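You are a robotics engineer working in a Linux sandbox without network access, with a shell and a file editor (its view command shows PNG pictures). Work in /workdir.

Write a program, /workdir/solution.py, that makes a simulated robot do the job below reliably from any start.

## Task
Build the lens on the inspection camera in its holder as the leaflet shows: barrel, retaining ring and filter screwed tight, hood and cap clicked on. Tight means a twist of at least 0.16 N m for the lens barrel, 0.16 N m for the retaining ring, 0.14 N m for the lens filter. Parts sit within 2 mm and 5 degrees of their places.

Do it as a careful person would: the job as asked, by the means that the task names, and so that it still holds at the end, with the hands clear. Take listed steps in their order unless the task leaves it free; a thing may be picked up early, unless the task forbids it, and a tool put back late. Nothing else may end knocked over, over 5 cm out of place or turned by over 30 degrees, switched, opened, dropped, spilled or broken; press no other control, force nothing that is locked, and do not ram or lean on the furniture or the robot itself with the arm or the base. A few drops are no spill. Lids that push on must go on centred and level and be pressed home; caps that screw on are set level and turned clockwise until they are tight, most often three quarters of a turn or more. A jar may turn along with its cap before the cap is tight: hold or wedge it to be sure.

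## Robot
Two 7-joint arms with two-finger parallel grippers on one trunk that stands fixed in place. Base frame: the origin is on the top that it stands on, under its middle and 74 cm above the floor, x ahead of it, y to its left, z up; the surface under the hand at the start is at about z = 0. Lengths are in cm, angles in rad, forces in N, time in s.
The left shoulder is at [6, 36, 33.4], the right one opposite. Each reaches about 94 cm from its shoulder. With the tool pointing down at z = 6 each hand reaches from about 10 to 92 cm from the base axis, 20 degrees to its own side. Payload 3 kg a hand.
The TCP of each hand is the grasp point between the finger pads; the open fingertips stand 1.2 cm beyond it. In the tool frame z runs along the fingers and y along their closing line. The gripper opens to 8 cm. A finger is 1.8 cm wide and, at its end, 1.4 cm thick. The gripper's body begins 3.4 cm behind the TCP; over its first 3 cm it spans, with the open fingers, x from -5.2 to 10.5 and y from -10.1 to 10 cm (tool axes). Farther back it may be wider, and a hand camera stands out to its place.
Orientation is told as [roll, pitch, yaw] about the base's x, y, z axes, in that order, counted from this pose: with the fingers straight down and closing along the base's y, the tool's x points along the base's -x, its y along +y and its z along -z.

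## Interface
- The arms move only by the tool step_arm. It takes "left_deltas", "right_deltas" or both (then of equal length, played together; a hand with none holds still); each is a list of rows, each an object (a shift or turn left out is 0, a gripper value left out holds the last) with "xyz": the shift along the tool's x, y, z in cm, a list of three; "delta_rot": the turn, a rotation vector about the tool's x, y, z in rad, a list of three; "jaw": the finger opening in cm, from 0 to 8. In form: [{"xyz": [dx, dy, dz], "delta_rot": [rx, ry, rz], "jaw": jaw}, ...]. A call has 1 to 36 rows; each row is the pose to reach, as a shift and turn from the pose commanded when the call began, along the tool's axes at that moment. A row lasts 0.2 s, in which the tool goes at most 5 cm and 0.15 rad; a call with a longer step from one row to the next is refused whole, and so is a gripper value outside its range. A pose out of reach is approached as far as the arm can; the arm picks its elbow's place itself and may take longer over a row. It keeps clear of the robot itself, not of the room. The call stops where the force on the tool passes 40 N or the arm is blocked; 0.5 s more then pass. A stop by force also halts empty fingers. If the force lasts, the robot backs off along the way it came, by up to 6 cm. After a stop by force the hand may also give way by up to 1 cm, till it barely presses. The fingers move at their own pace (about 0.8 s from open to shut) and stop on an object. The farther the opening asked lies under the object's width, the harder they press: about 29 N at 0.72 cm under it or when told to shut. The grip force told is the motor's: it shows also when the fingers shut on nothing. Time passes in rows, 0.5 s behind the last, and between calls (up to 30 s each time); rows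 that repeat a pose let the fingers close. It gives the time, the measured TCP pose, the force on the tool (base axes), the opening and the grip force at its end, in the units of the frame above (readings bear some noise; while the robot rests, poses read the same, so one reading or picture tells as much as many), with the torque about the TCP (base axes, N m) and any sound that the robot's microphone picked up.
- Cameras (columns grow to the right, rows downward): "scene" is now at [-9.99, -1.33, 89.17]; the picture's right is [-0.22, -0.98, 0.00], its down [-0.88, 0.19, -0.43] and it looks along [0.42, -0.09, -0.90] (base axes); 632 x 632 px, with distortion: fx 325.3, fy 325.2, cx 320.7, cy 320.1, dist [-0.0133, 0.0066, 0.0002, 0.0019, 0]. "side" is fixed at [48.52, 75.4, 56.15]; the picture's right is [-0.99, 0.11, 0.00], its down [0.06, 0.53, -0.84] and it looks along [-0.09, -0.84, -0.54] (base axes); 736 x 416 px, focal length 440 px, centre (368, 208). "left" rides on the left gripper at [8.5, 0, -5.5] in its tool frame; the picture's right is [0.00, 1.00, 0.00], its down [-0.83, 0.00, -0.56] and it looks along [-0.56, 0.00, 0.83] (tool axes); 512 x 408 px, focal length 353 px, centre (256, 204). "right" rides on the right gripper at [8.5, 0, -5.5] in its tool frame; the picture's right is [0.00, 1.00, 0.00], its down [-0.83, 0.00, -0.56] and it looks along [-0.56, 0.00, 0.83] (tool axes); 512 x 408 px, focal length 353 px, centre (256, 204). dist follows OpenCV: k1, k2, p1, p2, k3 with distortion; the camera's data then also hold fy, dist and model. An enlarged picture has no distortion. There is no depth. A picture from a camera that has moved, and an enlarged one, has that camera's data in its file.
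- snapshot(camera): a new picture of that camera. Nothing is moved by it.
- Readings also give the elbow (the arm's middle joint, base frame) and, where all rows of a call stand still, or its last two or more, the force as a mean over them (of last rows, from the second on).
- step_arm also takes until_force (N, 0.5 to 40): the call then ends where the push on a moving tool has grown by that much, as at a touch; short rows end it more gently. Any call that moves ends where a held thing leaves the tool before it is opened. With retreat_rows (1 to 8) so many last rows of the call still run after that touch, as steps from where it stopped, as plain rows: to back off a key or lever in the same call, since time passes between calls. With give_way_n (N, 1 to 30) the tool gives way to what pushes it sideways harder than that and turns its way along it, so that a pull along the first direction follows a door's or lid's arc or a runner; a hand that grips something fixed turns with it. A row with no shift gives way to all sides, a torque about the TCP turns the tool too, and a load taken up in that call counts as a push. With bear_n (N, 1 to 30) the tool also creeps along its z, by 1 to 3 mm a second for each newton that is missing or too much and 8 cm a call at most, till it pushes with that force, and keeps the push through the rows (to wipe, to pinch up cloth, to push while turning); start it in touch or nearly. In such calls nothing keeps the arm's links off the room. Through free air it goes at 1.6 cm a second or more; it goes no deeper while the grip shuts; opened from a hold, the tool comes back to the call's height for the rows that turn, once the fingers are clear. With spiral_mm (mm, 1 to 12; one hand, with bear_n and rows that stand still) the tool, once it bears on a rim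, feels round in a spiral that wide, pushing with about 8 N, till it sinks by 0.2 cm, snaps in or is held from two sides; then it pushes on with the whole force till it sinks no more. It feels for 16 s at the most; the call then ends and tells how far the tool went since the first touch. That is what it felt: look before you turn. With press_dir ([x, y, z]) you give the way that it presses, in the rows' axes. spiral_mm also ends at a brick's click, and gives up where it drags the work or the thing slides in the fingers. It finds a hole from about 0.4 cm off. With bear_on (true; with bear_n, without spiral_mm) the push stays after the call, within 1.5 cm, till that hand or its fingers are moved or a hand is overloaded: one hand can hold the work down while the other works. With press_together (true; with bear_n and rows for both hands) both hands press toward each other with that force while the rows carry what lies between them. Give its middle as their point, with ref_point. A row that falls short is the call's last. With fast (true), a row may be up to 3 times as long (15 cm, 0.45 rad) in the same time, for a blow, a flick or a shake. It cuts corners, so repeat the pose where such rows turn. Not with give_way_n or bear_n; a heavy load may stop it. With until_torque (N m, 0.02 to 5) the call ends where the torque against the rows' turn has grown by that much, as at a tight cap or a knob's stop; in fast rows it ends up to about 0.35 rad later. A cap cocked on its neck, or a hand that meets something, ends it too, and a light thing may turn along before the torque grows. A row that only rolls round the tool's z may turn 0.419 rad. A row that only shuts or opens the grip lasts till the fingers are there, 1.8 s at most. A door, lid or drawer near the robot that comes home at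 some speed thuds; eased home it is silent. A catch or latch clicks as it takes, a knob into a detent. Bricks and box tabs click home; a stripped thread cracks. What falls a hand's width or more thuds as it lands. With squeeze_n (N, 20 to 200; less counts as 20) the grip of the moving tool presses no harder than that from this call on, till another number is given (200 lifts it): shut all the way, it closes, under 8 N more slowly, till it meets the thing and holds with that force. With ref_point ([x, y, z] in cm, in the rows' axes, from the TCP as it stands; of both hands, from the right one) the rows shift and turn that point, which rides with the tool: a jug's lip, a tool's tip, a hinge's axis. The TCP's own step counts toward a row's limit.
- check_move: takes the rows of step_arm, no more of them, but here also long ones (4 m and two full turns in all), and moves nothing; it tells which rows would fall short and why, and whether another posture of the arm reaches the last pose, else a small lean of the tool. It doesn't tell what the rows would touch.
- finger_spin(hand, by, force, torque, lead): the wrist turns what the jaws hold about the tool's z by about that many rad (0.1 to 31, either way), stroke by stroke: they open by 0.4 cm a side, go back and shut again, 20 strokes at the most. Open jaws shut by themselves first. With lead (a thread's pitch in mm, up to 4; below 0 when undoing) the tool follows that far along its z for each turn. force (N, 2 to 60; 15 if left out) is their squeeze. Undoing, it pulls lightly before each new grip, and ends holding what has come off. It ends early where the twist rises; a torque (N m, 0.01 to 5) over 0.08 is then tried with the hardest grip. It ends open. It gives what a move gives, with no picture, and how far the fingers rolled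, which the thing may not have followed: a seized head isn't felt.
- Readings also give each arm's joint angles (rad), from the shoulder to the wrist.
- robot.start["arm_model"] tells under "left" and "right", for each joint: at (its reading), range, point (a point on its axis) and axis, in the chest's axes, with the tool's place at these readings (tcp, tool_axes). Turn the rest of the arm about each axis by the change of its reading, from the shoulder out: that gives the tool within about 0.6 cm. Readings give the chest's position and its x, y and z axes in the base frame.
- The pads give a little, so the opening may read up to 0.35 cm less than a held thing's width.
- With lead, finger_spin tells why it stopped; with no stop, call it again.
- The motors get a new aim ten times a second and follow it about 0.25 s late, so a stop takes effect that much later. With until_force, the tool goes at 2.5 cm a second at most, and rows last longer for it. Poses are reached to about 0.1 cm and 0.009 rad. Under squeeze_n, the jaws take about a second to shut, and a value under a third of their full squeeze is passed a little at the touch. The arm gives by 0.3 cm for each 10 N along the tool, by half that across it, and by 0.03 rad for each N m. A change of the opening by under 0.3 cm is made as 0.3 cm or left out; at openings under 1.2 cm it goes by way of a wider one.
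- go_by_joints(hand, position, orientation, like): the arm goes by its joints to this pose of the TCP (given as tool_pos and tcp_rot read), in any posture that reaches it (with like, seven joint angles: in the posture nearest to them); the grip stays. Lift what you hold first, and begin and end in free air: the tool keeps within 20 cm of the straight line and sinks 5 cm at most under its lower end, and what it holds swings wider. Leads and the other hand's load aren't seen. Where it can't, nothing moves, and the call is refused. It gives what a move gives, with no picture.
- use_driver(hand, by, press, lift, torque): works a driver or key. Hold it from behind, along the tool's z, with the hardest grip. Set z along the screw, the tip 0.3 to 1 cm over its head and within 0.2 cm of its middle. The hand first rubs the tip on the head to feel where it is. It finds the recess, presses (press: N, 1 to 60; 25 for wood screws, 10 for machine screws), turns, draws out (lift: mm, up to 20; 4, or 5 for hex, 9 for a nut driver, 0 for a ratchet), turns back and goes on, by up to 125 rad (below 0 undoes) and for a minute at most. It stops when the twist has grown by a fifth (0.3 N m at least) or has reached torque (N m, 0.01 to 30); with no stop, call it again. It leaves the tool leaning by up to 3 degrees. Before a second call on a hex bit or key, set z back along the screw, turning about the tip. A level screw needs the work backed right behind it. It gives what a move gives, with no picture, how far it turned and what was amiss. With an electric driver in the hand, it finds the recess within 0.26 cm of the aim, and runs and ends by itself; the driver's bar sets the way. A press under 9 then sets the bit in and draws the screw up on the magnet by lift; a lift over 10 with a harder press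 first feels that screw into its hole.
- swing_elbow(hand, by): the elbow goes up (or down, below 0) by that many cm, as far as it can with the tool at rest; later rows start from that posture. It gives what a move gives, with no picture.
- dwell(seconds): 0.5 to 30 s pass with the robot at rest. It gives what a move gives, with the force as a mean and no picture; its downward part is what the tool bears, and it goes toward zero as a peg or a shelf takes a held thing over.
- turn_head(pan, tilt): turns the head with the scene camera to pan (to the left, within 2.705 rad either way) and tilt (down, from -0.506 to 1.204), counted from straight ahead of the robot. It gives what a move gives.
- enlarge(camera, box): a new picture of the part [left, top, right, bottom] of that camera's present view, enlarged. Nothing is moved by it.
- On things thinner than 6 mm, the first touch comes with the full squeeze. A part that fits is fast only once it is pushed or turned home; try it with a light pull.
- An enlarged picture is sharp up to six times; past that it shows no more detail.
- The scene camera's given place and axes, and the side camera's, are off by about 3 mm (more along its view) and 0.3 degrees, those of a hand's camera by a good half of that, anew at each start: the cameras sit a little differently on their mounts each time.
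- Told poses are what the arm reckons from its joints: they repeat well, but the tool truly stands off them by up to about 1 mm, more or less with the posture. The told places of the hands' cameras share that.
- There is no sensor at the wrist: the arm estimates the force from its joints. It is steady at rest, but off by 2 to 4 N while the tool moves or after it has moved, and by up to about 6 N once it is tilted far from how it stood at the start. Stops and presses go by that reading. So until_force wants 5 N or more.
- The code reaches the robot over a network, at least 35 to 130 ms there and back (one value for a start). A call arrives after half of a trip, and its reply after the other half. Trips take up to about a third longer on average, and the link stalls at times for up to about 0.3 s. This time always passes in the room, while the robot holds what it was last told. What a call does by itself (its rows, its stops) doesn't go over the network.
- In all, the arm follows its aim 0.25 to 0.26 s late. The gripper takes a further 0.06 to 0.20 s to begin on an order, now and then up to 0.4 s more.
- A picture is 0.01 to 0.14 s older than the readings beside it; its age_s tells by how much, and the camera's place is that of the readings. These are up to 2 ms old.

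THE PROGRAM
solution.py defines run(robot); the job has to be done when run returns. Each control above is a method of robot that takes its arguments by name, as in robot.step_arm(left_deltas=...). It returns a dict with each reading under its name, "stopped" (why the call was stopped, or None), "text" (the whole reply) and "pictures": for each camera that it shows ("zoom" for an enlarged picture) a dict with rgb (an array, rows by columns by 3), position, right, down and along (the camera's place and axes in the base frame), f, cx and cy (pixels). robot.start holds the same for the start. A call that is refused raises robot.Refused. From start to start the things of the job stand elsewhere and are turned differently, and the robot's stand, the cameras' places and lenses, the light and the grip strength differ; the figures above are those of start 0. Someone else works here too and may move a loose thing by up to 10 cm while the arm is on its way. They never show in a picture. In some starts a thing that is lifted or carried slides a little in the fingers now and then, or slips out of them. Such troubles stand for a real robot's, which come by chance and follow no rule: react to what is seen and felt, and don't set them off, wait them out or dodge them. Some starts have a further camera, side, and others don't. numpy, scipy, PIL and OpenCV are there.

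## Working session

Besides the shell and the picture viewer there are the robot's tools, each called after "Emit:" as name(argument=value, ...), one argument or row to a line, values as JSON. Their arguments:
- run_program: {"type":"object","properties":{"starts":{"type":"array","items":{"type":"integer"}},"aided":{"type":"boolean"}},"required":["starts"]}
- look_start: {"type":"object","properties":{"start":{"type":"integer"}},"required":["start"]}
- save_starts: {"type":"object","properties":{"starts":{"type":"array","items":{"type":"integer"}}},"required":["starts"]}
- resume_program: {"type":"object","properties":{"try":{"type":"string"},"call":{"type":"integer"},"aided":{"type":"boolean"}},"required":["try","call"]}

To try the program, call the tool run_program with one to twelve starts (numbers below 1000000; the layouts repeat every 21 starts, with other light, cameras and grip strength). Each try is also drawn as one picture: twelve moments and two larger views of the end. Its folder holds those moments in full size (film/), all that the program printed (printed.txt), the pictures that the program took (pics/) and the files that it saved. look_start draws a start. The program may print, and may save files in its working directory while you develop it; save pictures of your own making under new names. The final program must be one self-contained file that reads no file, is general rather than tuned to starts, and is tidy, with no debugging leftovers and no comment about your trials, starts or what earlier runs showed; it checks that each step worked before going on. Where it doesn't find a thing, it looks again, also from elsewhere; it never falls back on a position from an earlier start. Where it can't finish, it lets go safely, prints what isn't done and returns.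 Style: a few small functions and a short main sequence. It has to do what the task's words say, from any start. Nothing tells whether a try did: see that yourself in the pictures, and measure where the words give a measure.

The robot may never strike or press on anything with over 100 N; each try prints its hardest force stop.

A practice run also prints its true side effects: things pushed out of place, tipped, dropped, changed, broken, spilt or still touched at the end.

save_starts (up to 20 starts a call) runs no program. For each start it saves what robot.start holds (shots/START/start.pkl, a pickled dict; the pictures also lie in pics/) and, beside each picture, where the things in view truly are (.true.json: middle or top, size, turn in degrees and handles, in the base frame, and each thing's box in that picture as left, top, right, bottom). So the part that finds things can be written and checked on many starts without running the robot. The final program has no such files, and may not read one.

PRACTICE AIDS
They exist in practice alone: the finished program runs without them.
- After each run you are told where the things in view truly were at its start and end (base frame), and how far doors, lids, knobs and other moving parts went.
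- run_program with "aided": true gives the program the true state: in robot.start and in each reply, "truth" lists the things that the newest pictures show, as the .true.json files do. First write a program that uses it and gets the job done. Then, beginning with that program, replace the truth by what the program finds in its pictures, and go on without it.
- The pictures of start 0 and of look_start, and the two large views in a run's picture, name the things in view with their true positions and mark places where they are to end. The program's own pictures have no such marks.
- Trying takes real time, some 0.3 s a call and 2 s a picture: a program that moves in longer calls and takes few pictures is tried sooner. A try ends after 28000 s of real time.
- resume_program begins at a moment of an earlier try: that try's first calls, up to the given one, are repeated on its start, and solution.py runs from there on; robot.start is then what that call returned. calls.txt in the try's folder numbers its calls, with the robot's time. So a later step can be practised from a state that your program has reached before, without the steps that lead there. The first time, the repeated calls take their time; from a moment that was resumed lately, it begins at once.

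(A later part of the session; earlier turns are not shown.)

```bash
cd /workdir && sed -n 420,830p solution.py
```

```text
    found = [peak for guess in guesses for peak in search(guess, coarse, shifts, max(1, 6 // len(guesses)))]
    starts = [guess for guess, fit in sorted(found, key=lambda peak: -peak[1])[:6 + len(guesses) // 25] if fit > 0.2]
    best = guesses[0], 0.0
    for guess in filter(None, [expected, *starts]):
        if colour_match(guess, picture) > 0.1:
            guess, fit = refine(guess, picture, **freedom)
            best = best_of(best, (guess, fit * colour_match(guess, picture)))
    return best


def polish(part, score, picture, floor=0.0):
    """Improves a free fit by beginning it anew from poses scattered around the best one so far."""
    scatter = axes_about(unit(part.middle - picture.position)) * [0.12, 0.12, 0.4]
    for shift, lean in np.random.default_rng(0).normal(size=(150, 2, 3)):
        guess = part.at(part.foot + scatter @ shift, part.axis).turned(turn(0.06 * lean) @ part.axis)
        seen, fit = refine(guess, picture, **LOOSELY)
        if fit > score and seen.lowest > floor - 0.15:
            part, score = best_of((part, score), (seen, fit * colour_match(seen, picture)))
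    return part, score


# ---------------------------------------------------------------- the bench

@dataclass
class Block:
    """A box whose edges along its z are rounded; with no width it is a cylinder."""
    middle: np.ndarray
    axes: np.ndarray
    half: tuple
    rounding: float = 0.0

    def distance(self, points):
        x, y, z = np.moveaxis(abs((points - self.middle) @ self.axes) - self.half, -1, 0)
        side = np.hypot(np.maximum(x, 0), np.maximum(y, 0)) + np.minimum(np.maximum(x, y), 0) - self.rounding
        return np.hypot(np.maximum(side, 0), np.maximum(z, 0)) + np.minimum(np.maximum(side, z), 0)


def upright(x, y, yaw, half_x, half_y, top, rounding=0.0):
    return Block(np.array([x, y, 0]), turn(yaw * UP), (half_x, half_y, top), rounding)


def body(part):
    return Block(part.middle, axes_about(part.axis), (0, 0, part.height / 2), part.radius)


def part_balls(part):
    rims = np.repeat([[part.radius, z] for z in (0, part.height / 2, part.height)], 8, 0)
    return np.column_stack([part.foot + revolve(part, rims, np.arange(24) * math.tau / 8), np.zeros(24)])


def collide(one, other):
    """Whether both parts would have to be in the same place."""
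    return any(body(a).distance(b.middle) < 0.7 or body(a).distance(part_balls(b)[:, :3]).min() < -0.7
               for a, b in ((one, other), (other, one)))


BENCH_WIDTH = 120.0
TRAY_FLOOR, TRAY_RIM, RIM_WIDTH = 0.8, 1.7, 1.3
LEAFLET_WIDTH, LEAFLET_LENGTH, LEAFLET_LEAN, LEAFLET_DEPTH = 42.0, 29.7, deg(26.5), 19.3
PIXEL = 0.2                                 # of views from the top


def top_view(z):
    xs, ys = np.arange(-4, 72, PIXEL), np.arange(-76, 76, PIXEL)
    return grid(xs, ys, [z]).reshape(len(xs), len(ys), 3)


def find_limits(pictures):
    """How far the bench's top goes to the right and to the left, from the change of colour at both its edges."""
    xs, shifts, evidence = np.arange(4, 63, 1.0), span(17, 0.25), 0
    for edge in (-BENCH_WIDTH / 2, BENCH_WIDTH / 2):
        points = grid(xs, shifts + edge, [0]).reshape(len(xs), len(shifts), 3)
        steps = np.ma.masked_invalid([p.colours(points + [0, 1, 0]) - p.colours(points - [0, 1, 0]) for p in pictures])
        steps = np.linalg.norm(np.ma.median(np.ma.median(steps, 0), 0).filled(0), axis=1)
        evidence += np.convolve(steps / steps.max(), np.ones(7), "same")
    return shifts[evidence.argmax()] + np.array([-1, 1]) * (BENCH_WIDTH / 2 - 0.6)


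def find_leaflet(pictures):
    """The middle of its lower edge and its heading, from the paper's bright border."""
    up = np.array([math.sin(LEAFLET_LEAN), 0, math.cos(LEAFLET_LEAN)])
    border = [([0, y, 0], -up) for y in np.linspace(-0.47, 0.47, 16) * LEAFLET_WIDTH]
    border += [(s * up + [0, way * LEAFLET_WIDTH / 2, 0], [0, way, 0]) for s in range(1, 16, 2) for way in (1, -1)]
    points, outward = np.moveaxis(np.array(border), 1, 0)
    best, reach = np.array([48.0, 0.0, 0.0]), np.array([16, 28, 0.25])
    for step in (1.0, 0.2):
        poses = best + grid(span(reach[0], step), span(reach[1], step), span(reach[2], step / 20))
        turned = Rotation.from_rotvec(poses[:, 2:] * UP).as_matrix().transpose(0, 2, 1)
        inside, outside = ((points + way * step * outward) @ turned + poses[:, None] * [1, 1, 0] for way in (-1, 1))
        rise = sum(np.nan_to_num(np.clip((p.colours(inside) - p.colours(outside))[..., 0], -0.3, 0.3)) for p in pictures)
        best, reach = poses[rise.sum(1).argmax()], np.array([1.2, 1.2, 0.06])
    return best


def find_trays(pictures, limits):
    """The outer rectangles of the reddish trays."""
    points = top_view(TRAY_RIM)
    redness = np.fmin.reduce([picture.colours(points) @ [1, -1, 0] for picture in pictures])
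    mask = (redness > 0.3) & (limits[0] < points[..., 1]) & (points[..., 1] < limits[1])
    trays = []
    for contour in cv2.findContours(mask.astype(np.uint8), cv2.RETR_EXTERNAL, cv2.CHAIN_APPROX_NONE)[0]:
        if cv2.contourArea(contour) * PIXEL ** 2 > 150:
            rim = points[contour[:, 0, 1], contour[:, 0, 0]]
            middle, size, yaw = cv2.minAreaRect(rim[:, :2].astype(np.float32))
            fit = least_squares(lambda v: upright(*v, 99).distance(rim) + PIXEL / 2,
                                [*middle, deg(yaw), size[0] / 2, size[1] / 2], loss="cauchy", f_scale=0.15)
            trays.append(upright(*fit.x, TRAY_RIM))
    return trays


def find_spots(picture):
    """Places where edges of all directions lie close together."""
    points = top_view(1.5)
    tones = picture.colours(points)
    seen = cv2.erode(np.isfinite(tones[..., 0]).astype(np.uint8), np.ones((7, 7)))
    field = cv2.GaussianBlur(edge_field(np.nan_to_num(tones), 0.7, 0.15) * seen[..., None], (0, 0), 1.8 / PIXEL)
    busy = field[..., 2] - np.hypot(field[..., 0], field[..., 1])
    peaks = (busy == maximum_filter(busy, 15)) & (busy > 0.06) & (cv2.erode(seen, np.ones((29, 29))) > 0)
    return points[peaks][np.argsort(-busy[peaks])]


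def ways_to_rest(part):
    """Yields sets of axes that the part may have, each with how likely that is and whether it is propped up then."""
    yield [UP], 1, False
    if part.tall or part.astray:
        along_x = part.lying(0)
        yield [turn(yaw * UP) @ along_x for yaw in np.radians(range(0, 360, 10))], 1, False
    if part.astray:
        leans = range(78, 103, 6) if part.tall else range(15, 180, 15)
        yield [-UP], 0.95, False
        yield [turn(lean * heading(yaw)) @ UP for lean, yaw in np.radians(grid(leans, range(0, 360, 15)))], 0.8, True


class Bench:
    """What stands where."""

    def __init__(self):
        self.parts = [replace(part) for part in PARTS]
        self.mount, self.built, self.trays = replace(MOUNT), [], []
        self.misses = []                    # parts as they were sought in vain
        self.limits = [-52.0, 52.0]
        self.fixtures = [upright(-3, 0, 0, 0, 0, 16, 8.5), upright(-8, 0, 0, 3, 0, 90, 5.5)]
        for y in (-36, 36):
            self.fixtures += [upright(6, y, 0, 0, 0, 28, 10.1), upright(-1, y, 0, 6, 2, 9, 7.5)]
        self.leaflet = [upright(90, 0, 0, 48, 200, 27)]

    def learn(self, pictures):
        self.limits = find_limits(pictures)
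        self.trays = find_trays(pictures, self.limits)
        x, y, yaw = find_leaflet(pictures)
        axes = turn(yaw * UP) @ turn([0, LEAFLET_LEAN, 0])
        self.leaflet = [Block([x, y, 0] + axes[:, 0] * 6.5, axes, (7, LEAFLET_WIDTH / 2 + 0.5, LEAFLET_LENGTH + 0.5)),
                        upright(x + LEAFLET_DEPTH + 20, 0, 0, 20, 200, 200)]

    def floor(self, points):
        """The points moved onto the mat or the tray under them."""
        points = points * [1, 1, 0]
        within = sum((tray.distance(points) < -RIM_WIDTH / 2 for tray in self.trays), 0 * points[..., 0])
        return points + np.multiply.outer(within * TRAY_FLOOR, UP)

    def at_rest(self, part):
        """The part as it would rest on the mat or the tray under it."""
        return part.resting(self.floor(part.middle), part.settled(part.axis))

    def is_propped(self, part):
        rest = self.at_rest(part)
        return abs(rest.middle[2] - part.middle[2]) > 0.2 or rest.axis @ part.axis < math.cos(deg(4))

    def furniture(self):
        wall, next_bench = upright(0, self.limits[0] - 20, 0, 200, 20, 200), upright(0, self.limits[1] + 22, 0, 200, 20, 12)
        return [*self.fixtures, *self.leaflet, wall, next_bench]

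    def obstacles(self, but=()):
        blocks = self.furniture()
        for tray, way in itertools.product(self.trays, (1, -1)):
            for along in np.eye(3)[:2]:
                middle = tray.middle + tray.axes @ (way * along * tray.half - way * along * RIM_WIDTH / 2)
                blocks.append(Block(middle, tray.axes, np.where(along, RIM_WIDTH / 2, tray.half)))
        if self.mount.foot is not None and self.mount not in but:
            steps = (6.3, 0.8), (4.7, 2.3), (3.6, 5.2), (3, self.lens_height())
            blocks += [upright(*self.mount.foot[:2], 0, 0, 0, top, radius) for radius, top in steps]
        return blocks + [body(part) for part in self.loose() if part.foot is not None and part not in but]

    def clearance(self, balls, but=(), above=0.12):
        """How far balls (x, y, z, radius) stay from everything, as the least over their last axis."""
        points, radii = balls[..., :3], balls[..., 3]
        middle = points.reshape(-1, 3).mean(0)
        near = (np.linalg.norm(points - middle, axis=-1) + radii).max() + 2
        free = np.min([block.distance(points) for block in self.obstacles(but) if block.distance(middle) < near] + [radii + 2], 0)
        return (np.where(points[..., 2] - radii < self.floor(points)[..., 2] + above, -1, free) - radii).min(-1)

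    def loose(self):
        return [part for part in self.parts if part not in self.built]

    def named(self, name):
        return next(part for part in self.parts if part.name == name)

    def lens_height(self):
        return max(part.seat + part.height for part in (self.mount, *self.built))

    def front(self):
        """The part that the next one has to enter or pass over."""
        return [part for part in (self.mount, *self.built) if part.seat + part.height > self.lens_height() - 0.3][-1]

    def near_lens(self, part, reach):
        return part.foot is not None and apart(part.middle, self.mount.foot) < reach

    def in_sight(self, point, eye):
        """Whether a part can lie there and be seen; the leaflet's drawings are no parts."""
        return (min(block.distance(point) for block in self.furniture()) > 0.5
                and self.leaflet[0].distance(np.linspace(point, eye, 30)).min() > 0)

    def guesses(self, part, spot, picture, reach):
        """Yields the part as it best fits the picture around this spot, in each way that it may rest, with a score."""
        spot, steps = spot * [1, 1, 0], span(reach, 0.15)
        shifts = self.floor(spot + grid(steps, steps, [0])) - spot
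        if part is self.mount:
            shifts[:, 2] = part.seat
        for axes, likely, propped in ways_to_rest(part):
            guesses = [part.resting(spot, axis) for axis in axes]
            expected = part if propped and part.foot is not None and apart(part.middle, spot) < 1 else None
            seen, score = recognise(guesses, picture, shifts, expected, **LOOSELY if propped else {})
            if propped and score > 0.15:
                seen, score = polish(seen, score, picture, self.floor(seen.middle)[2])
                prop = min(block.distance(seen.middle) for block in self.obstacles([part]))
                score *= 1 if prop < max(part.radius, part.height / 2) + 0.3 else 0.65
            elif part is not self.mount:
                seen = self.at_rest(seen)
            if part.ends_alike and seen.axis @ (UP + 3 * (UP if part.axis is None else part.axis)) < 0:
                seen = seen.turned(-seen.axis)
            yield seen, score * likely * self.in_sight(seen.middle, picture.position)

    def lose(self, part):
        self.misses.append(replace(part))
        part.move_to(None)

    def trust(self, seen):
        return 0.5 ** sum(miss.name == seen.name and apart(miss.middle, seen.middle) < 3 for miss in self.misses)

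    def assign(self, sightings):
        """Gives each loose part one of the places where something was seen, so that all together fit best."""
        parts, places, best = self.loose(), [], {}
        for part, seen, score in sorted(sightings, key=lambda sighting: -sighting[2]):
            if score > 0.15 and not self.near_lens(seen, 5):
                k = next((k for k, place in enumerate(places) if collide(place, seen)), len(places))
                places[k:k + 1] = places[k:k + 1] or [seen]
                best.setdefault((part, k), (seen, score * self.trust(seen)))
        scores = [[best.get((part, k), (None, 0))[1] for k in range(len(places) + len(parts))] for part in parts]
        for part, k in zip(parts, linear_sum_assignment(scores, maximize=True)[1]):
            if (part, k) in best:
                part.move_to(best[part, k][0])


# ---------------------------------------------------------------- arms

CAMERA_PLACE = np.array([8.5, 0.0, -5.5])
CAMERA_AXES = turn([0, -0.5974, 0]) @ np.array([[0.0, -1.0, 0.0], [1.0, 0.0, 0.0], [0.0, 0.0, 1.0]])
TIP = 1.2                                   # the fingertips' end beyond the TCP
PALM = 3.4                                  # the gripper's body behind it
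SQUEEZE = 25                                # N
ELBOW, WRIST = 2, 4                         # the joints that swing the elbow aside and turn the wrist about the forearm
KINDS = np.array([(ELBOW, 0), (ELBOW, 1.5), (ELBOW, -1.5), (WRIST, 2.6), (WRIST, -2.6), (WRIST, 2), (WRIST, -2)])


def hand_balls(jaw):
    """Points of the hand in the tool's frame, each with the room that it needs."""
    fingers = [(x, way * (jaw / 2 + y * thick), z, 0) for x in (-0.9, 0, 0.9) for y in (0, 0.5, 1) for way in (1, -1)
               for z, thick in ((TIP, 1.4), (0, 1.45), (-1, 1.8), (-2.2, 2.4))]
    body = [(x, y, z, 0.5) for x, z in ((-2.1, -3.8), (2.1, -3.8), (-2.8, -8), (2.8, -8)) for y in np.linspace(-9.8, 9.8, 11)]
    boxes = [(x, y, z, 0.45) for x, front in ((-4.95, -5), (7, -5.8), (10.1, -5.9)) for y in (-1.8, 0, 1.8) for z in (front, -9.3)]
    return np.array([*fingers, *body, *boxes, (5, 0, -7, 2.2), (0, 7, -13, 3.5), (0, -7, -13, 3.5)])


def placed(balls, poses):
    """The tool's balls at each of these poses."""
    p, R = (np.array(values) for values in zip(*poses))
    return np.dstack([p[:, None] + balls[:, :3] @ R.transpose(0, 2, 1), np.tile(balls[:, 3], (len(p), 1))])


def line(start, end, step=3.0):
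    """Poses after start up to end, on a straight line."""
    (p0, R0), (p, R) = start, end
    w = rotvec(R0.T @ R)
    n = math.ceil(max(np.linalg.norm(p - p0) / step, np.linalg.norm(w) / 0.14, 1))
    return [(p0 + (p - p0) * k / n, R0 @ turn(w * k / n)) for k in range(1, n + 1)]


def divided(postures, step):
    """The postures after the first, with as many between them as keeps each joint's steps so small."""
    return np.concatenate([np.linspace(a, b, math.ceil(abs(b - a).max() / step + 1e-6) + 1)[1:]
                           for a, b in zip(postures, postures[1:])])


def raised(pose, by):
    return pose[0] + by * UP, pose[1]


class Linkage:
    """An arm's kinematics; postures are rows of joint angles, not a number where there is none."""

    def __init__(self, start, name):
        self.side = 1 if name == "left" else -1
        self.model = {key: np.array(value) for key, value in start["arm_model"][name].items()}
        self.chest = np.array(start["chest position"])
        self.shoulder = self.model["point"][0] + self.chest

    def bearing(self, p):
        return math.atan2(p[1] - self.shoulder[1], p[0] - self.shoulder[0])

    def facing(self, p, twist=0.0):
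        """The tool's axes, fingers down, at p; with no twist the camera is on the shoulder's side."""
        return tool_axes(self.bearing(p) + self.side * twist)

    def twist(self, p, R):
        return math.remainder(self.side * (yaw_of(R) - self.bearing(p)), math.tau)

    def chain(self, postures):
        """The joints' places and axes and the tool's poses."""
        turns = (postures - self.model["at"]).T[..., None] * self.model["axis"][:, None]
        turns = Rotation.from_rotvec(turns.reshape(-1, 3)).as_matrix().reshape(7, -1, 3, 3)
        R, t, places, axes = np.tile(np.eye(3), (len(postures), 1, 1)), self.chest, [], []
        for axis, place, step in zip(self.model["axis"], self.model["point"], turns):
            places.append(R @ place + t)
            axes.append(R @ axis)
            R = R @ step
            t = places[-1] - R @ place
        return np.array(places), np.array(axes), R @ self.model["tcp"] + t, R @ self.model["tool_axes"].T

    def poses(self, postures):
        return list(zip(*self.chain(postures)[2:]))

    def solve(self, p, R, postures, fixed=-1):
        """The postures near these that reach the pose while the fixed joint stays."""
        free = np.arange(7) != np.reshape(fixed, (-1, 1, 1))
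        for _ in range(20):
            places, axes, tcp, tool = self.chain(postures)
            error = np.hstack([(p - tcp) / 100, rotvec(R @ tool.transpose(0, 2, 1))])[..., None]
            there = np.linalg.norm(error, axis=1) < 0.002
            if there.all():
                break
            J = np.dstack([np.cross(axes, tcp - places) / 100, axes]).transpose(1, 2, 0) * free
            step = (J.transpose(0, 2, 1) @ np.linalg.solve(J @ J.transpose(0, 2, 1) + 1e-4 * np.eye(6), error))[..., 0]
            step *= ~there / np.maximum(1, 2 * abs(step).max(1, keepdims=True))
            postures = np.clip(postures + step, *(self.model["range"] + [0.04, -0.04]).T)
        return np.where(there, postures, np.nan)

    def postures(self, path):
        """For each kind of posture that can follow the path, its postures along it: the elbow up, or the wrist turned."""
        (p, R), (fixed, wrist) = path[0], KINDS.T
        first, middle = -self.side * self.bearing(p - 21 * R[:, 2]), self.model["range"][6].mean()
        last = (self.side * yaw_of(R) + first - wrist - middle + math.pi) % math.tau + middle - math.pi
        seeds = np.column_stack(np.broadcast_arrays(first, 0.2, 0, 2.6, wrist, 0.3, last))
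        result = self.solve(p, R, seeds, fixed)[:, None]
        for pose in path[1:]:
            result = result[np.isfinite(result[:, -1, 0])]
            if len(result):
                result = np.hstack([result, self.solve(*pose, result[:, -1])[:, None]])
        return result[np.isfinite(result[:, -1, 0])]

    def link_balls(self, postures):
        """Balls that hold the arm from its elbow to the hand."""
        places, axes, tcp, R = self.chain(postures)
        elbow, wrist, forearm, inward, along = places[3], places[4], -self.side * axes[4], -self.side * axes[5], R[..., 2]
        return np.stack([np.column_stack([middle, np.full(len(tcp), radius)]) for middle, radius in (
            (elbow + 5.5 * axes[3], 6), (elbow - 5.5 * axes[3], 6), (wrist - 34 * forearm, 6), (wrist - 25 * forearm, 6),
            (wrist - 14 * forearm + 7 * inward, 5), (wrist + 7.5 * inward, 6), (wrist, 5.7),
            (tcp - 13 * along, 5), (tcp - 19 * along, 5.5), (tcp - 25 * along, 5.5))], 1)

    def own_room(self, postures):
        """How far the wrist and the hand stay from the arm's own shoulder."""
        (places, axes, *_), balls = self.chain(postures), self.link_balls(postures)[:, 3:]
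        return np.min([np.linalg.norm(balls[..., :3] - (places[1] + aside * axes[1])[:, None], axis=-1) - balls[..., 3]
                       for aside in (7, -7)], (0, 2)) - 6


class Arm(Linkage):
    """One arm with its gripper and hand camera."""

    def __init__(self, robot, name, readings):
        super().__init__(robot.start, name)
        self.robot, self.name, self.readings = robot, name, readings
        self.camera_error = np.zeros(6)
        self.mount = None                   # the mount's top by this arm's reckoning
        self.offsets = [np.zeros(3)]
        self.aim = self.pose()
        self.load = None                    # what it holds, posed in the tool's frame
        self.trail = []                     # the postures by which it came
        self.snapped = False                # a part was heard to click on
        self.knocks = 0                     # how often it met something where the way seemed free
        p = self.shoulder * [1, 1, 0] + ([40, 14, 37] if name == "left" else [43, 3, 37])
        self.home = p, self.facing(p)

    def read(self, what):
        return np.array(self.readings[f"{self.name}_{what}"])

    def pose(self):
        R = Rotation.from_euler("xyz", self.read("tcp_rot")).as_matrix() @ tool_axes(0)
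        return self.read("tool_pos") + np.median(self.offsets[-5:], 0), R

    def call(self, control, **arguments):
        try:
            reply = getattr(self.robot, control)(**arguments)
        except self.robot.Refused as refusal:
            raise Trouble(f"a move was refused: {refusal}")
        self.readings.update(reply)
        self.snapped |= "snap" in str(reply.get("heard"))
        return reply

    # -- pictures

    def picture(self, point=None, radius=None):
```

```bash
cd /workdir && sed -n 830,1200p solution.py
```

```text
    def picture(self, point=None, radius=None):
        """The whole view, or the enlarged surroundings of a point."""
        if point is None:
            told = self.robot.snapshot(camera=self.name)["pictures"][self.name]
        else:
            view = self.view(*self.pose())
            half = np.clip(view.scale(point) * radius, 20, 204) * np.array([512 / 408, 1])
            middle = np.clip(view.project(point), half, [512, 408] - half)
            box = [int(round(v)) for v in (*(middle - half), *(middle + half))]
            told = self.robot.enlarge(camera=self.name, box=box)["pictures"]["zoom"]
        axes = np.stack([told["right"], told["down"], told["along"]], 1)
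        tcp = told["position"] - axes @ CAMERA_AXES.T @ CAMERA_PLACE
        self.offsets.append(tcp - self.read("tool_pos"))
        picture = Picture(np.array(told["position"]), axes, told["f"], (told["cx"], told["cy"]), told["rgb"])
        return picture.corrected(self.camera_error)

    def view(self, p, R):
        """The camera as it would stand at this pose of the tool."""
        return Picture(p + R @ CAMERA_PLACE, R @ CAMERA_AXES, 353.0, (256, 204)).corrected(self.camera_error)

    # -- moves

    def rows(self, path):
        p0, R0 = self.aim
        return [{"xyz": list(R0.T @ (p - p0)), "delta_rot": list(rotvec(R0.T @ R))} for p, R in path]

    def objections(self, path):
        return self.robot.check_move(**{f"{self.name}_deltas": self.rows(path)})["text"]

    def follow(self, path, step=4.5, jaw=None, **options):
        """Goes along a path; returns why it was stopped, if it was."""
        dense = [pose for start, end in zip([self.aim, *path], path) for pose in line(start, end, step)]
        for first in range(0, len(dense), 36):
            part = dense[first:first + 36]
            rows = self.rows(part)
            if jaw is not None:
                rows[0]["jaw"] = jaw
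            stopped = self.call("step_arm", **{f"{self.name}_deltas": rows}, **options)["stopped"]
            self.settle(None if stopped else part[-1])
            if stopped:
                return stopped
        return None

    def settle(self, aim=None):
        """Keeps track of the commanded pose, which the measured one follows only roughly."""
        p, R = self.pose()
        if aim is None or np.linalg.norm(p - aim[0]) > 0.3:
            self.aim = p, R
        else:
            self.aim = aim[0] + 0.3 * (p - aim[0]), turn(0.3 * rotvec(R @ aim[1].T)) @ aim[1]

    def go(self, path, **options):
        """Goes along a path through free air and checks that it arrived."""
        stopped = self.follow(path, **options)
        if stopped or np.linalg.norm(self.pose()[0] - path[-1][0]) > 1:
            raise Trouble(f"the {self.name} hand did not arrive: {stopped or 'out of reach'}")

    def swing(self, postures, goal):
        """Goes by its joints through these postures to the goal, in shorter legs where long ones are refused.
        Returns whether it got there."""
        legs = list(divided(postures, 1.2))
        while legs:
            p, R = self.poses(legs[0][None])[0] if legs[1:] else goal
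            angles = Rotation.from_matrix(R @ tool_axes(0).T).as_euler("xyz")
            try:
                reply = self.call("go_by_joints", hand=self.name, position=list(p), orientation=list(angles), like=list(legs[0]))
            except Trouble:
                left = legs[0] - self.read("joint angles")
                if abs(left).max() < 0.3:
                    return False
                legs.insert(0, legs[0] - left / 2)
                continue
            self.settle((p, R))
            if "robot's body" in (reply["stopped"] or ""):
                return False
            if reply["stopped"]:
                self.knocks += "held thing" not in reply["stopped"]
                raise Trouble(f"the {self.name} arm was stopped: {reply['stopped']}")
            self.trail = [*self.trail[-7:], legs.pop(0)]
        return True

    def home_in(self, pose):
        """Takes up what the arm fell short of a pose."""
        for _ in range(2):
            miss = (pose[0] - self.pose()[0]) * [1, 1, 0]
            if np.linalg.norm(miss) > 0.05:
                self.go([(self.aim[0] + miss, pose[1])])

    def rise(self, by, **options):
        self.go([raised(self.aim, by)], step=2, **options)

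    def grip(self, jaw, **options):
        self.follow([self.aim], jaw=jaw, **options)

    def open(self):
        if self.read("finger_gap") < 7.8:
            self.grip(8)

    def spin(self, **arguments):
        reply = self.call("finger_spin", hand=self.name, **arguments)
        self.settle()
        return reply

    # -- the load

    def holds(self, fully=False):
        """Whether the fingers' gap fits the load: at its full width, or else also at its narrower end."""
        return self.load.width - (0.4 if fully else 1.1) < self.read("finger_gap") < 2 * self.load.radius + 0.2

    def grasp(self, part):
        """Shuts the fingers on the part, which they swivel on the bench and centre."""
        self.grip(0, squeeze_n=SQUEEZE)
        p, R = self.pose()
        lever = np.cross(part.axis, UP) @ R[:, 1]
        self.hold(part.swung(UP * (part.axis @ R[:, 1]) * lever / (lever ** 2 + 0.05), p))
        self.load = self.load.centred()
        if not self.holds():
            raise Trouble(f"the fingers missed the {part.name}")

    def release(self, jaw):
        self.load = None
        self.grip(jaw)

    def hold(self, part):
        """Notes where the part sits in the hand."""
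        p, R = self.pose()
        self.load = part.at(R.T @ (part.foot - p), R.T @ part.axis)

    def carried(self):
        p, R = self.pose()
        return self.load.at(p + R @ self.load.foot, R @ self.load.axis)

    def bringing(self, foot, R):
        """The tool's pose with these axes that brings the load's foot there."""
        return foot - R @ self.load.foot, R

    def righted(self, R, axis=UP):
        """The axes nearest to R that give the load this axis."""
        return aligning(R @ self.load.axis, axis) @ R


# ---------------------------------------------------------------- planning

FREE_POSTURES = ((-0.2, 0, 2.8, 0, 0.55, 0), (-0.3, 0, 2.3, 0, 1.15, 0))     # from the second joint on; the hand is low, or high


def standing(part):
    return part.axis[2] > 0.7


def end_grasps(part):
    """Yields the tool's poses on a part that rests on an end, each with how awkward it is."""
    up = part.axis * np.sign(part.axis[2])
    base, frame = part.middle - part.height / 2 * up, aligning(UP, up)
    for yaw, tilt in np.radians(grid(range(0, 360, 10), (0, -32, -25, -18, -10, 10, 20, 33, 42, 48, 52, 57))):
        R = frame @ tool_axes(yaw, tilt)
        if abs(R[2, 1]) < 0.2:
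            tips = max(part.grip - 0.15 * (tilt != 0), 0.25) if standing(part) else 0.25
            under_palm = part.height - (PALM - 0.6 - part.radius * abs(math.sin(tilt))) / math.cos(tilt)
            height = max(tips + TIP * math.cos(tilt) + 0.9 * abs(math.sin(tilt)), under_palm)
            back = 0.5 * (tilt > 0.7) * heading(yaw)        # so the pads' lowest corners meet the part's middle
            awkward = (3 + 2 * abs(tilt)) * (tilt != 0) if standing(part) else 2 + 3 * (deg(-30) < tilt < deg(50))
            yield (base + frame @ (height * UP + back), R), awkward
            if tilt == 0 and base[2] + height - TIP < TRAY_RIM < base[2] + part.height - 0.2:
                yield (base * [1, 1, 0] + (TRAY_RIM + TIP + 0.05) * UP, tool_axes(yaw)), awkward + 3.5


def side_grasps(part):
    """The same for a part that lies on its side."""
    level, hand = tool_axes(math.atan2(part.axis[1], part.axis[0])), hand_balls(8)[:, :3]
    for end, lean, roll, skew in np.radians(grid((0, 180), (-30, -15, 0, 15, 30, 45, 52), (0, -18, 18), (0, -25, 25))):
        R = turn(skew * UP) @ turn(roll * part.axis) @ turn(-lean * np.cross(part.axis, UP)) @ turn(end * UP) @ level
        if part.tall:                                       # a leaning palm has to clear the end
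            places = [2.5, part.height / 2, part.height - 2] if abs(lean) < 0.3 else [part.height - 2 if lean > 0 else 2]
        else:
            places = [] if skew else [part.shoulder / 2]
        for along in places:
            p = part.foot + along * part.axis - abs(roll) * 1.5 * R[:, 2]
            stays_down = ((p + hand @ R.T - part.foot) @ part.axis).min() < 1 if part.tall else lean < 0.5
            awkward = 2.95 + (part.height - along) / 4 - 2 * lean + 4 * abs(roll) + 4 * abs(skew) + 2 * stays_down
            yield (p, R), awkward
            if not part.tall:
                yield (p + 0.7 * UP, R), awkward + 2


def grasps(part):
    """A grasp's awkwardness is 0 if it can build the part in, and under 2.5 if it can turn it toward standing."""
    return end_grasps(part) if abs(part.axis[2]) > 0.7 else side_grasps(part)


def setting(arm, place, R):
    """The pose with these axes that sets the load on the place, and how far it falls where the hand cannot get so low."""
    pose = arm.bringing(arm.load.resting(place, R @ arm.load.axis).foot, R)
    balls = placed(hand_balls(arm.load.jaw), [pose])[0]
    fall = max(0, place[2] + 0.1 - min(balls[:, 2] - balls[:, 3]))
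    return raised(pose, fall), fall


def attitudes(arm):
    """The tool's axes that leave the load standing, or tipping onto its foot; else lying, or upside down."""
    load = arm.load
    axes = [turn([0, lean, 0]) @ UP for lean in np.radians([0] if load.tall else [0, 20, -20, 35, -35])]
    holds = [arm.righted(tool_axes(0), axis) for axis in (*axes, load.lying(0), load.lying(math.pi), -UP)]
    return [R for R in holds if R[2, 2] < 0 and setting(arm, np.zeros(3), R)[1] < (0.2 if load.tall else 0.9)]


def withdrawn(pose, by=6):
    """The pose drawn back along the fingers, from where the hand's camera looks at the grasp's place."""
    return raised((pose[0] - by * pose[1][:, 2], pose[1]), by / 4)


class Planner:
    """Finds grasps, places and paths at which the whole arm is clear of the bench and the other arm."""

    def __init__(self, bench, arms):
        self.bench, self.arms = bench, arms
        self.whim = 0                       # grows with each failed try, and varies the choices

    def hand_room(self, load, poses, jaw, but=(), above=0.12):
        balls = np.r_[hand_balls(jaw), part_balls(load)] if load else hand_balls(jaw)
        return self.bench.clearance(placed(balls, poses), but, above)

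    def link_room(self, arm, postures):
        other, balls = self.arms[arm is self.arms[0]], arm.link_balls(postures)
        hand = np.array([(0, 0, -1, 5.5), (0, 7, -6, 5), (0, -7, -6, 5), (8, 0, -7, 4.5), (-3, 0, -7, 4)])
        others = np.r_[other.link_balls(other.read("joint angles")[None])[0], placed(hand, [other.aim])[0]]
        own = np.hstack([balls, placed(hand, arm.poses(postures))])[:, :, None]
        between = np.linalg.norm(own[..., :3] - others[:, :3], axis=-1) - own[..., 3] - others[:, 3]
        shy = 3.7 - 1.3 * min(self.whim, 2)                 # nearer than that, the arm often refuses to go
        return np.min([self.bench.clearance(balls), between.min((1, 2)) - 2, arm.own_room(postures) - shy], 0)

    def postures(self, arm, path):
        """The postures at the path's start from which the arm's links stay clear along it."""
        return [along[0] for along in arm.postures(path) if self.link_room(arm, along).min() > 0]

    def ladder(self, arm, posture, jaw):
        """Ever higher postures over this one; farther out, or with a straighter wrist, where that is needed."""
        rungs = [posture]
        straighter, fixed, ahead, outward = grid([0, 1], [ELBOW, WRIST], [0, 1], range(0, 12, 2)).T
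        for rise in (3, 4, 5, 7, 10):
            seeds = np.tile(rungs[-1], (len(fixed), 1))
            seeds[:, WRIST + 1] *= 1 - 0.7 * straighter
            _, _, (p, *_), R = arm.chain(seeds)
            shifts = outward[:, None] * np.where(ahead[:, None], heading(0), heading(arm.bearing(p)))
            higher = arm.solve(p + rise * UP + shifts, R, seeds, fixed)
            solved = np.isfinite(higher[:, 0])
            if solved.any():
                room = np.minimum(self.hand_room(arm.load, arm.poses(higher[solved]), jaw), self.link_room(arm, higher[solved]))
                rungs.append(higher[solved][np.argmax(np.minimum(room, 1.8) - (outward / 20 + straighter / 2)[solved])])
        return rungs[1:]

    def detours(self, arm, posture, jaw):
        """Postures by which the arm may leave this one: upward, swung aside, and with the hand in free air."""
        rungs, first = self.ladder(arm, posture, jaw), -arm.side * arm.bearing(arm.poses(posture[None])[0][0])
        free = [np.r_[first + aside, rest] for aside in (0, -0.5, 0.5) for rest in FREE_POSTURES]
        swung = [np.r_[rung[0] + aside, rung[1:]] for rung in rungs[-1:] for aside in (-0.6, 0.6)]
        turned = [np.r_[q[:WRIST], posture[WRIST], 0, posture[-1]] for q in free[::2] if abs(posture[WRIST]) > 1]
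        return [*rungs, *free, *swung, *turned]

    def route(self, arm, goal, jaw, height):
        """The postures of a short, clear way to this one, or None. Only near its ends may it be tight or under that height."""
        start = arm.read("joint angles")
        ends = arm.poses(np.array([start, goal]))
        tight, links = self.hand_room(arm.load, ends, jaw), min(0, self.link_room(arm, start[None])[0] - 0.3)
        nodes = [start, goal, *arm.trail, *self.detours(arm, start, jaw), *self.detours(arm, goal, jaw)]

        def clear(a, b):
            postures = divided([nodes[a], nodes[b]], 0.05)
            poses = arm.poses(postures)
            off = np.array([[np.linalg.norm(p - end) for end, _ in ends] for p, _ in poses])
            needed = np.minimum(1.5, (tight + 0.05 * off).min(1)) - 0.15
            room = self.hand_room(arm.load, poses, jaw, above=np.minimum(height, 1 + off.min(1, keepdims=True) / 4))
            return (room > needed).all() and self.link_room(arm, postures).min() > links

        queue, reached = [(0, 0, [1])], set()
        while queue:
            _, length, way = heapq.heappop(queue)
            if way[0] not in reached and (len(way) == 1 or clear(*way[:2])):
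                if way[0] == 0:
                    return [nodes[k] for k in way]
                reached.add(way[0])
                for k, node in enumerate(nodes):
                    longer = length + 0.2 + np.linalg.norm(node - nodes[way[0]])
                    heapq.heappush(queue, (longer + np.linalg.norm(node - start), longer, [k, *way]))
        return None

    def picks(self, part, arms, last_used=None):
        """Ways to take the part, the best first, as (arm, pose, jaw, awkwardness)."""
        centred, awkward = zip(*grasps(part))
        awkward = np.add(awkward, self.bench.is_propped(part))
        choices, width = [], 2 * part.radius
        for jaw, aside, fuss in ((part.jaw, 0, 0), (width + 0.7, 0, 0.7), (8, 3.65 - part.radius, 2), (8, part.radius - 3.65, 2)):
            poses = [(p + aside * R[:, 1], R) for p, R in centred]
            rooms = np.min([self.hand_room(None, [raised(pose, by) for pose in poses], opening, [part])
                            for by, opening in ((0, width), (0, jaw), (2.5, jaw), (5, jaw))], 0)
            if aside:                                       # the closing fingers shove the part that far
                shoved = [part_balls(part) + [*(aside * R[:, 1] + 0.3 * UP), 0] for _, R in centred]
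                rooms = np.minimum(rooms, self.bench.clearance(np.array(shoved), [part], 0))
            for arm, (pose, room, extra) in itertools.product(arms, zip(poses, rooms, awkward)):
                wrist = np.linalg.norm(pose[0] - 21 * pose[1][:, 2] - arm.shoulder)
                if room > 0.03 and 14 < wrist < 78:
                    cost = extra + fuss + 2.5 * max(0, 0.9 - room) + 2 * (room < 0.15) + abs(arm.twist(*pose)) / 5
                    cost += wrist / 40 + (wrist < 33) + 0.2 * (arm is not last_used)
                    cost += self.whim / 3 * math.cos(yaw_of(pose[1]) - 2.4 * self.whim)
                    choices.append((cost, (arm, pose, jaw, extra)))
        return [choice for _, choice in sorted(choices, key=lambda choice: choice[0])]

    def places(self, arm):
        """Free places on the bench at which this arm can take its load from above, the nearest first."""
        places = self.bench.floor(grid(np.arange(10, 60, 2.0), np.arange(-56, 57, 2.0), [0]))
        room = np.min([block.distance(places + 0.5 * UP) for block in self.bench.obstacles()], 0) - arm.load.radius
        space = np.min([block.distance(places + 6 * UP) for block in self.bench.furniture()], 0)
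        reach, from_lens, from_hand = (np.linalg.norm((places - p)[:, :2], axis=1)
                                       for p in (arm.shoulder, self.bench.mount.foot, arm.aim[0]))
        across = arm.side * (arm.shoulder[1] - places[:, 1]) > 0.92 * reach         # there the trunk is in the arm's way
        good = (room > 1.2) & (space > 6) & (29 < reach) & (reach < 62) & (from_lens > 15) & (from_hand > 3) & ~across
        cost = from_hand / 10 - np.minimum(room, 4.5) - np.minimum(places[:, 0], 24) / 5
        cost += self.whim * np.cos(places[:, 1] / 3 + 2.4 * self.whim)
        return places[good][np.argsort(cost[good])]

    def within_reach(self, part, arms=None, awkward=math.inf, among=150):
        """Whether the part can be taken with a grasp less awkward than that."""
        poses = [(arm, pose) for arm, pose, _, extra in self.picks(part, arms or self.arms) if extra < awkward]
        return any(self.postures(arm, [withdrawn(pose), pose]) for arm, pose in poses[:among])

    def will_be_barred(self, part):
        """Whether the part can be taken now, but not when its turn has come."""
        later = copy.copy(self.bench)
        later.built = later.parts[:later.parts.index(part)]
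        return not Planner(later, self.arms).within_reach(part) and self.within_reach(part)

    def rests(self, arm):
        """Yields places for the load where it is better to take, each with the pose that sets it down there."""
        for axes, place in itertools.product(attitudes(arm), self.places(arm)[:120]):
            for twist in np.radians([0, -30, 30, -60, 60, -90, 90, -120, 120, -150, 150, 180]):
                R = turn(UP * (arm.bearing(place) + arm.side * twist - yaw_of(axes))) @ axes
                part, (pose, _) = arm.load.resting(place, arm.load.settled(R @ arm.load.axis)), setting(arm, place, R)
                rooms = (self.hand_room(load, [raised(pose, by), withdrawn(pose)], part.jaw) for load, by in ((None, 0.1), (arm.load, 0.6)))
                if all(room.min() > 0.6 for room in rooms) and self.postures(arm, [pose]):
                    if self.within_reach(part, [arm], 0.1 if standing(part) else 2.5, 30):
                        yield part, pose
                    elif standing(part):
                        break


# ---------------------------------------------------------------- the job

VIEWPOINTS = ((27, 11, 0, 0), (29, 11, 0, 20), (29, 11, 0, 42), (29, 34, 0, 42), (29, 34, 0, 20), (27, 34, 0, 0),
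              (33, 24, 80, 0))              # of each hand's camera: x, y to its own side, yaw, tilt
OUTSKIRTS = ((40, 46, 45, 10), (22, 50, 90, 0), (24, 54, 0, 55), (24, 17, 0, 55))       # for what has rolled away
MOUNT_VIEWS = ((0, 0, 10), (0, 5, 3.5), (0, 0, 3), (80, 0, 3), (-80, 0, 3), (-170, 0, 3))   # twist, aside, above
PROUD = {"set": 0.0, "screw": 0.3, "click": 0.15}   # how far over its seat a part rests till it is fastened
TIGHT, TIGHT_ENOUGH = 0.3, 0.21             # N m
PITCH = 0.75                                # mm
TRIES = 12


def camera_fit(views, top):
    """The camera's error and the mount's top that best explain where each picture shows that top."""
    def misses(v):
        result = [v[:3] / 0.2, v[3:6] / 0.004]
        for picture, seen in views:
            local, corrected = (seen - picture.position) @ picture.axes, picture.corrected(v[:6])
            miss = ([*v[6:], top[2]] - corrected.position) @ corrected.axes - local
            result.append(miss @ axes_about(unit(local)) / [0.015, 0.015, 0.1])
        return np.concatenate(result)
    fit = least_squares(misses, np.r_[np.zeros(6), top[:2]], loss="soft_l1", x_scale="jac")
    return fit.x[:6], np.r_[fit.x[6:], top[2]]


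def ended_tight(stopped):
```

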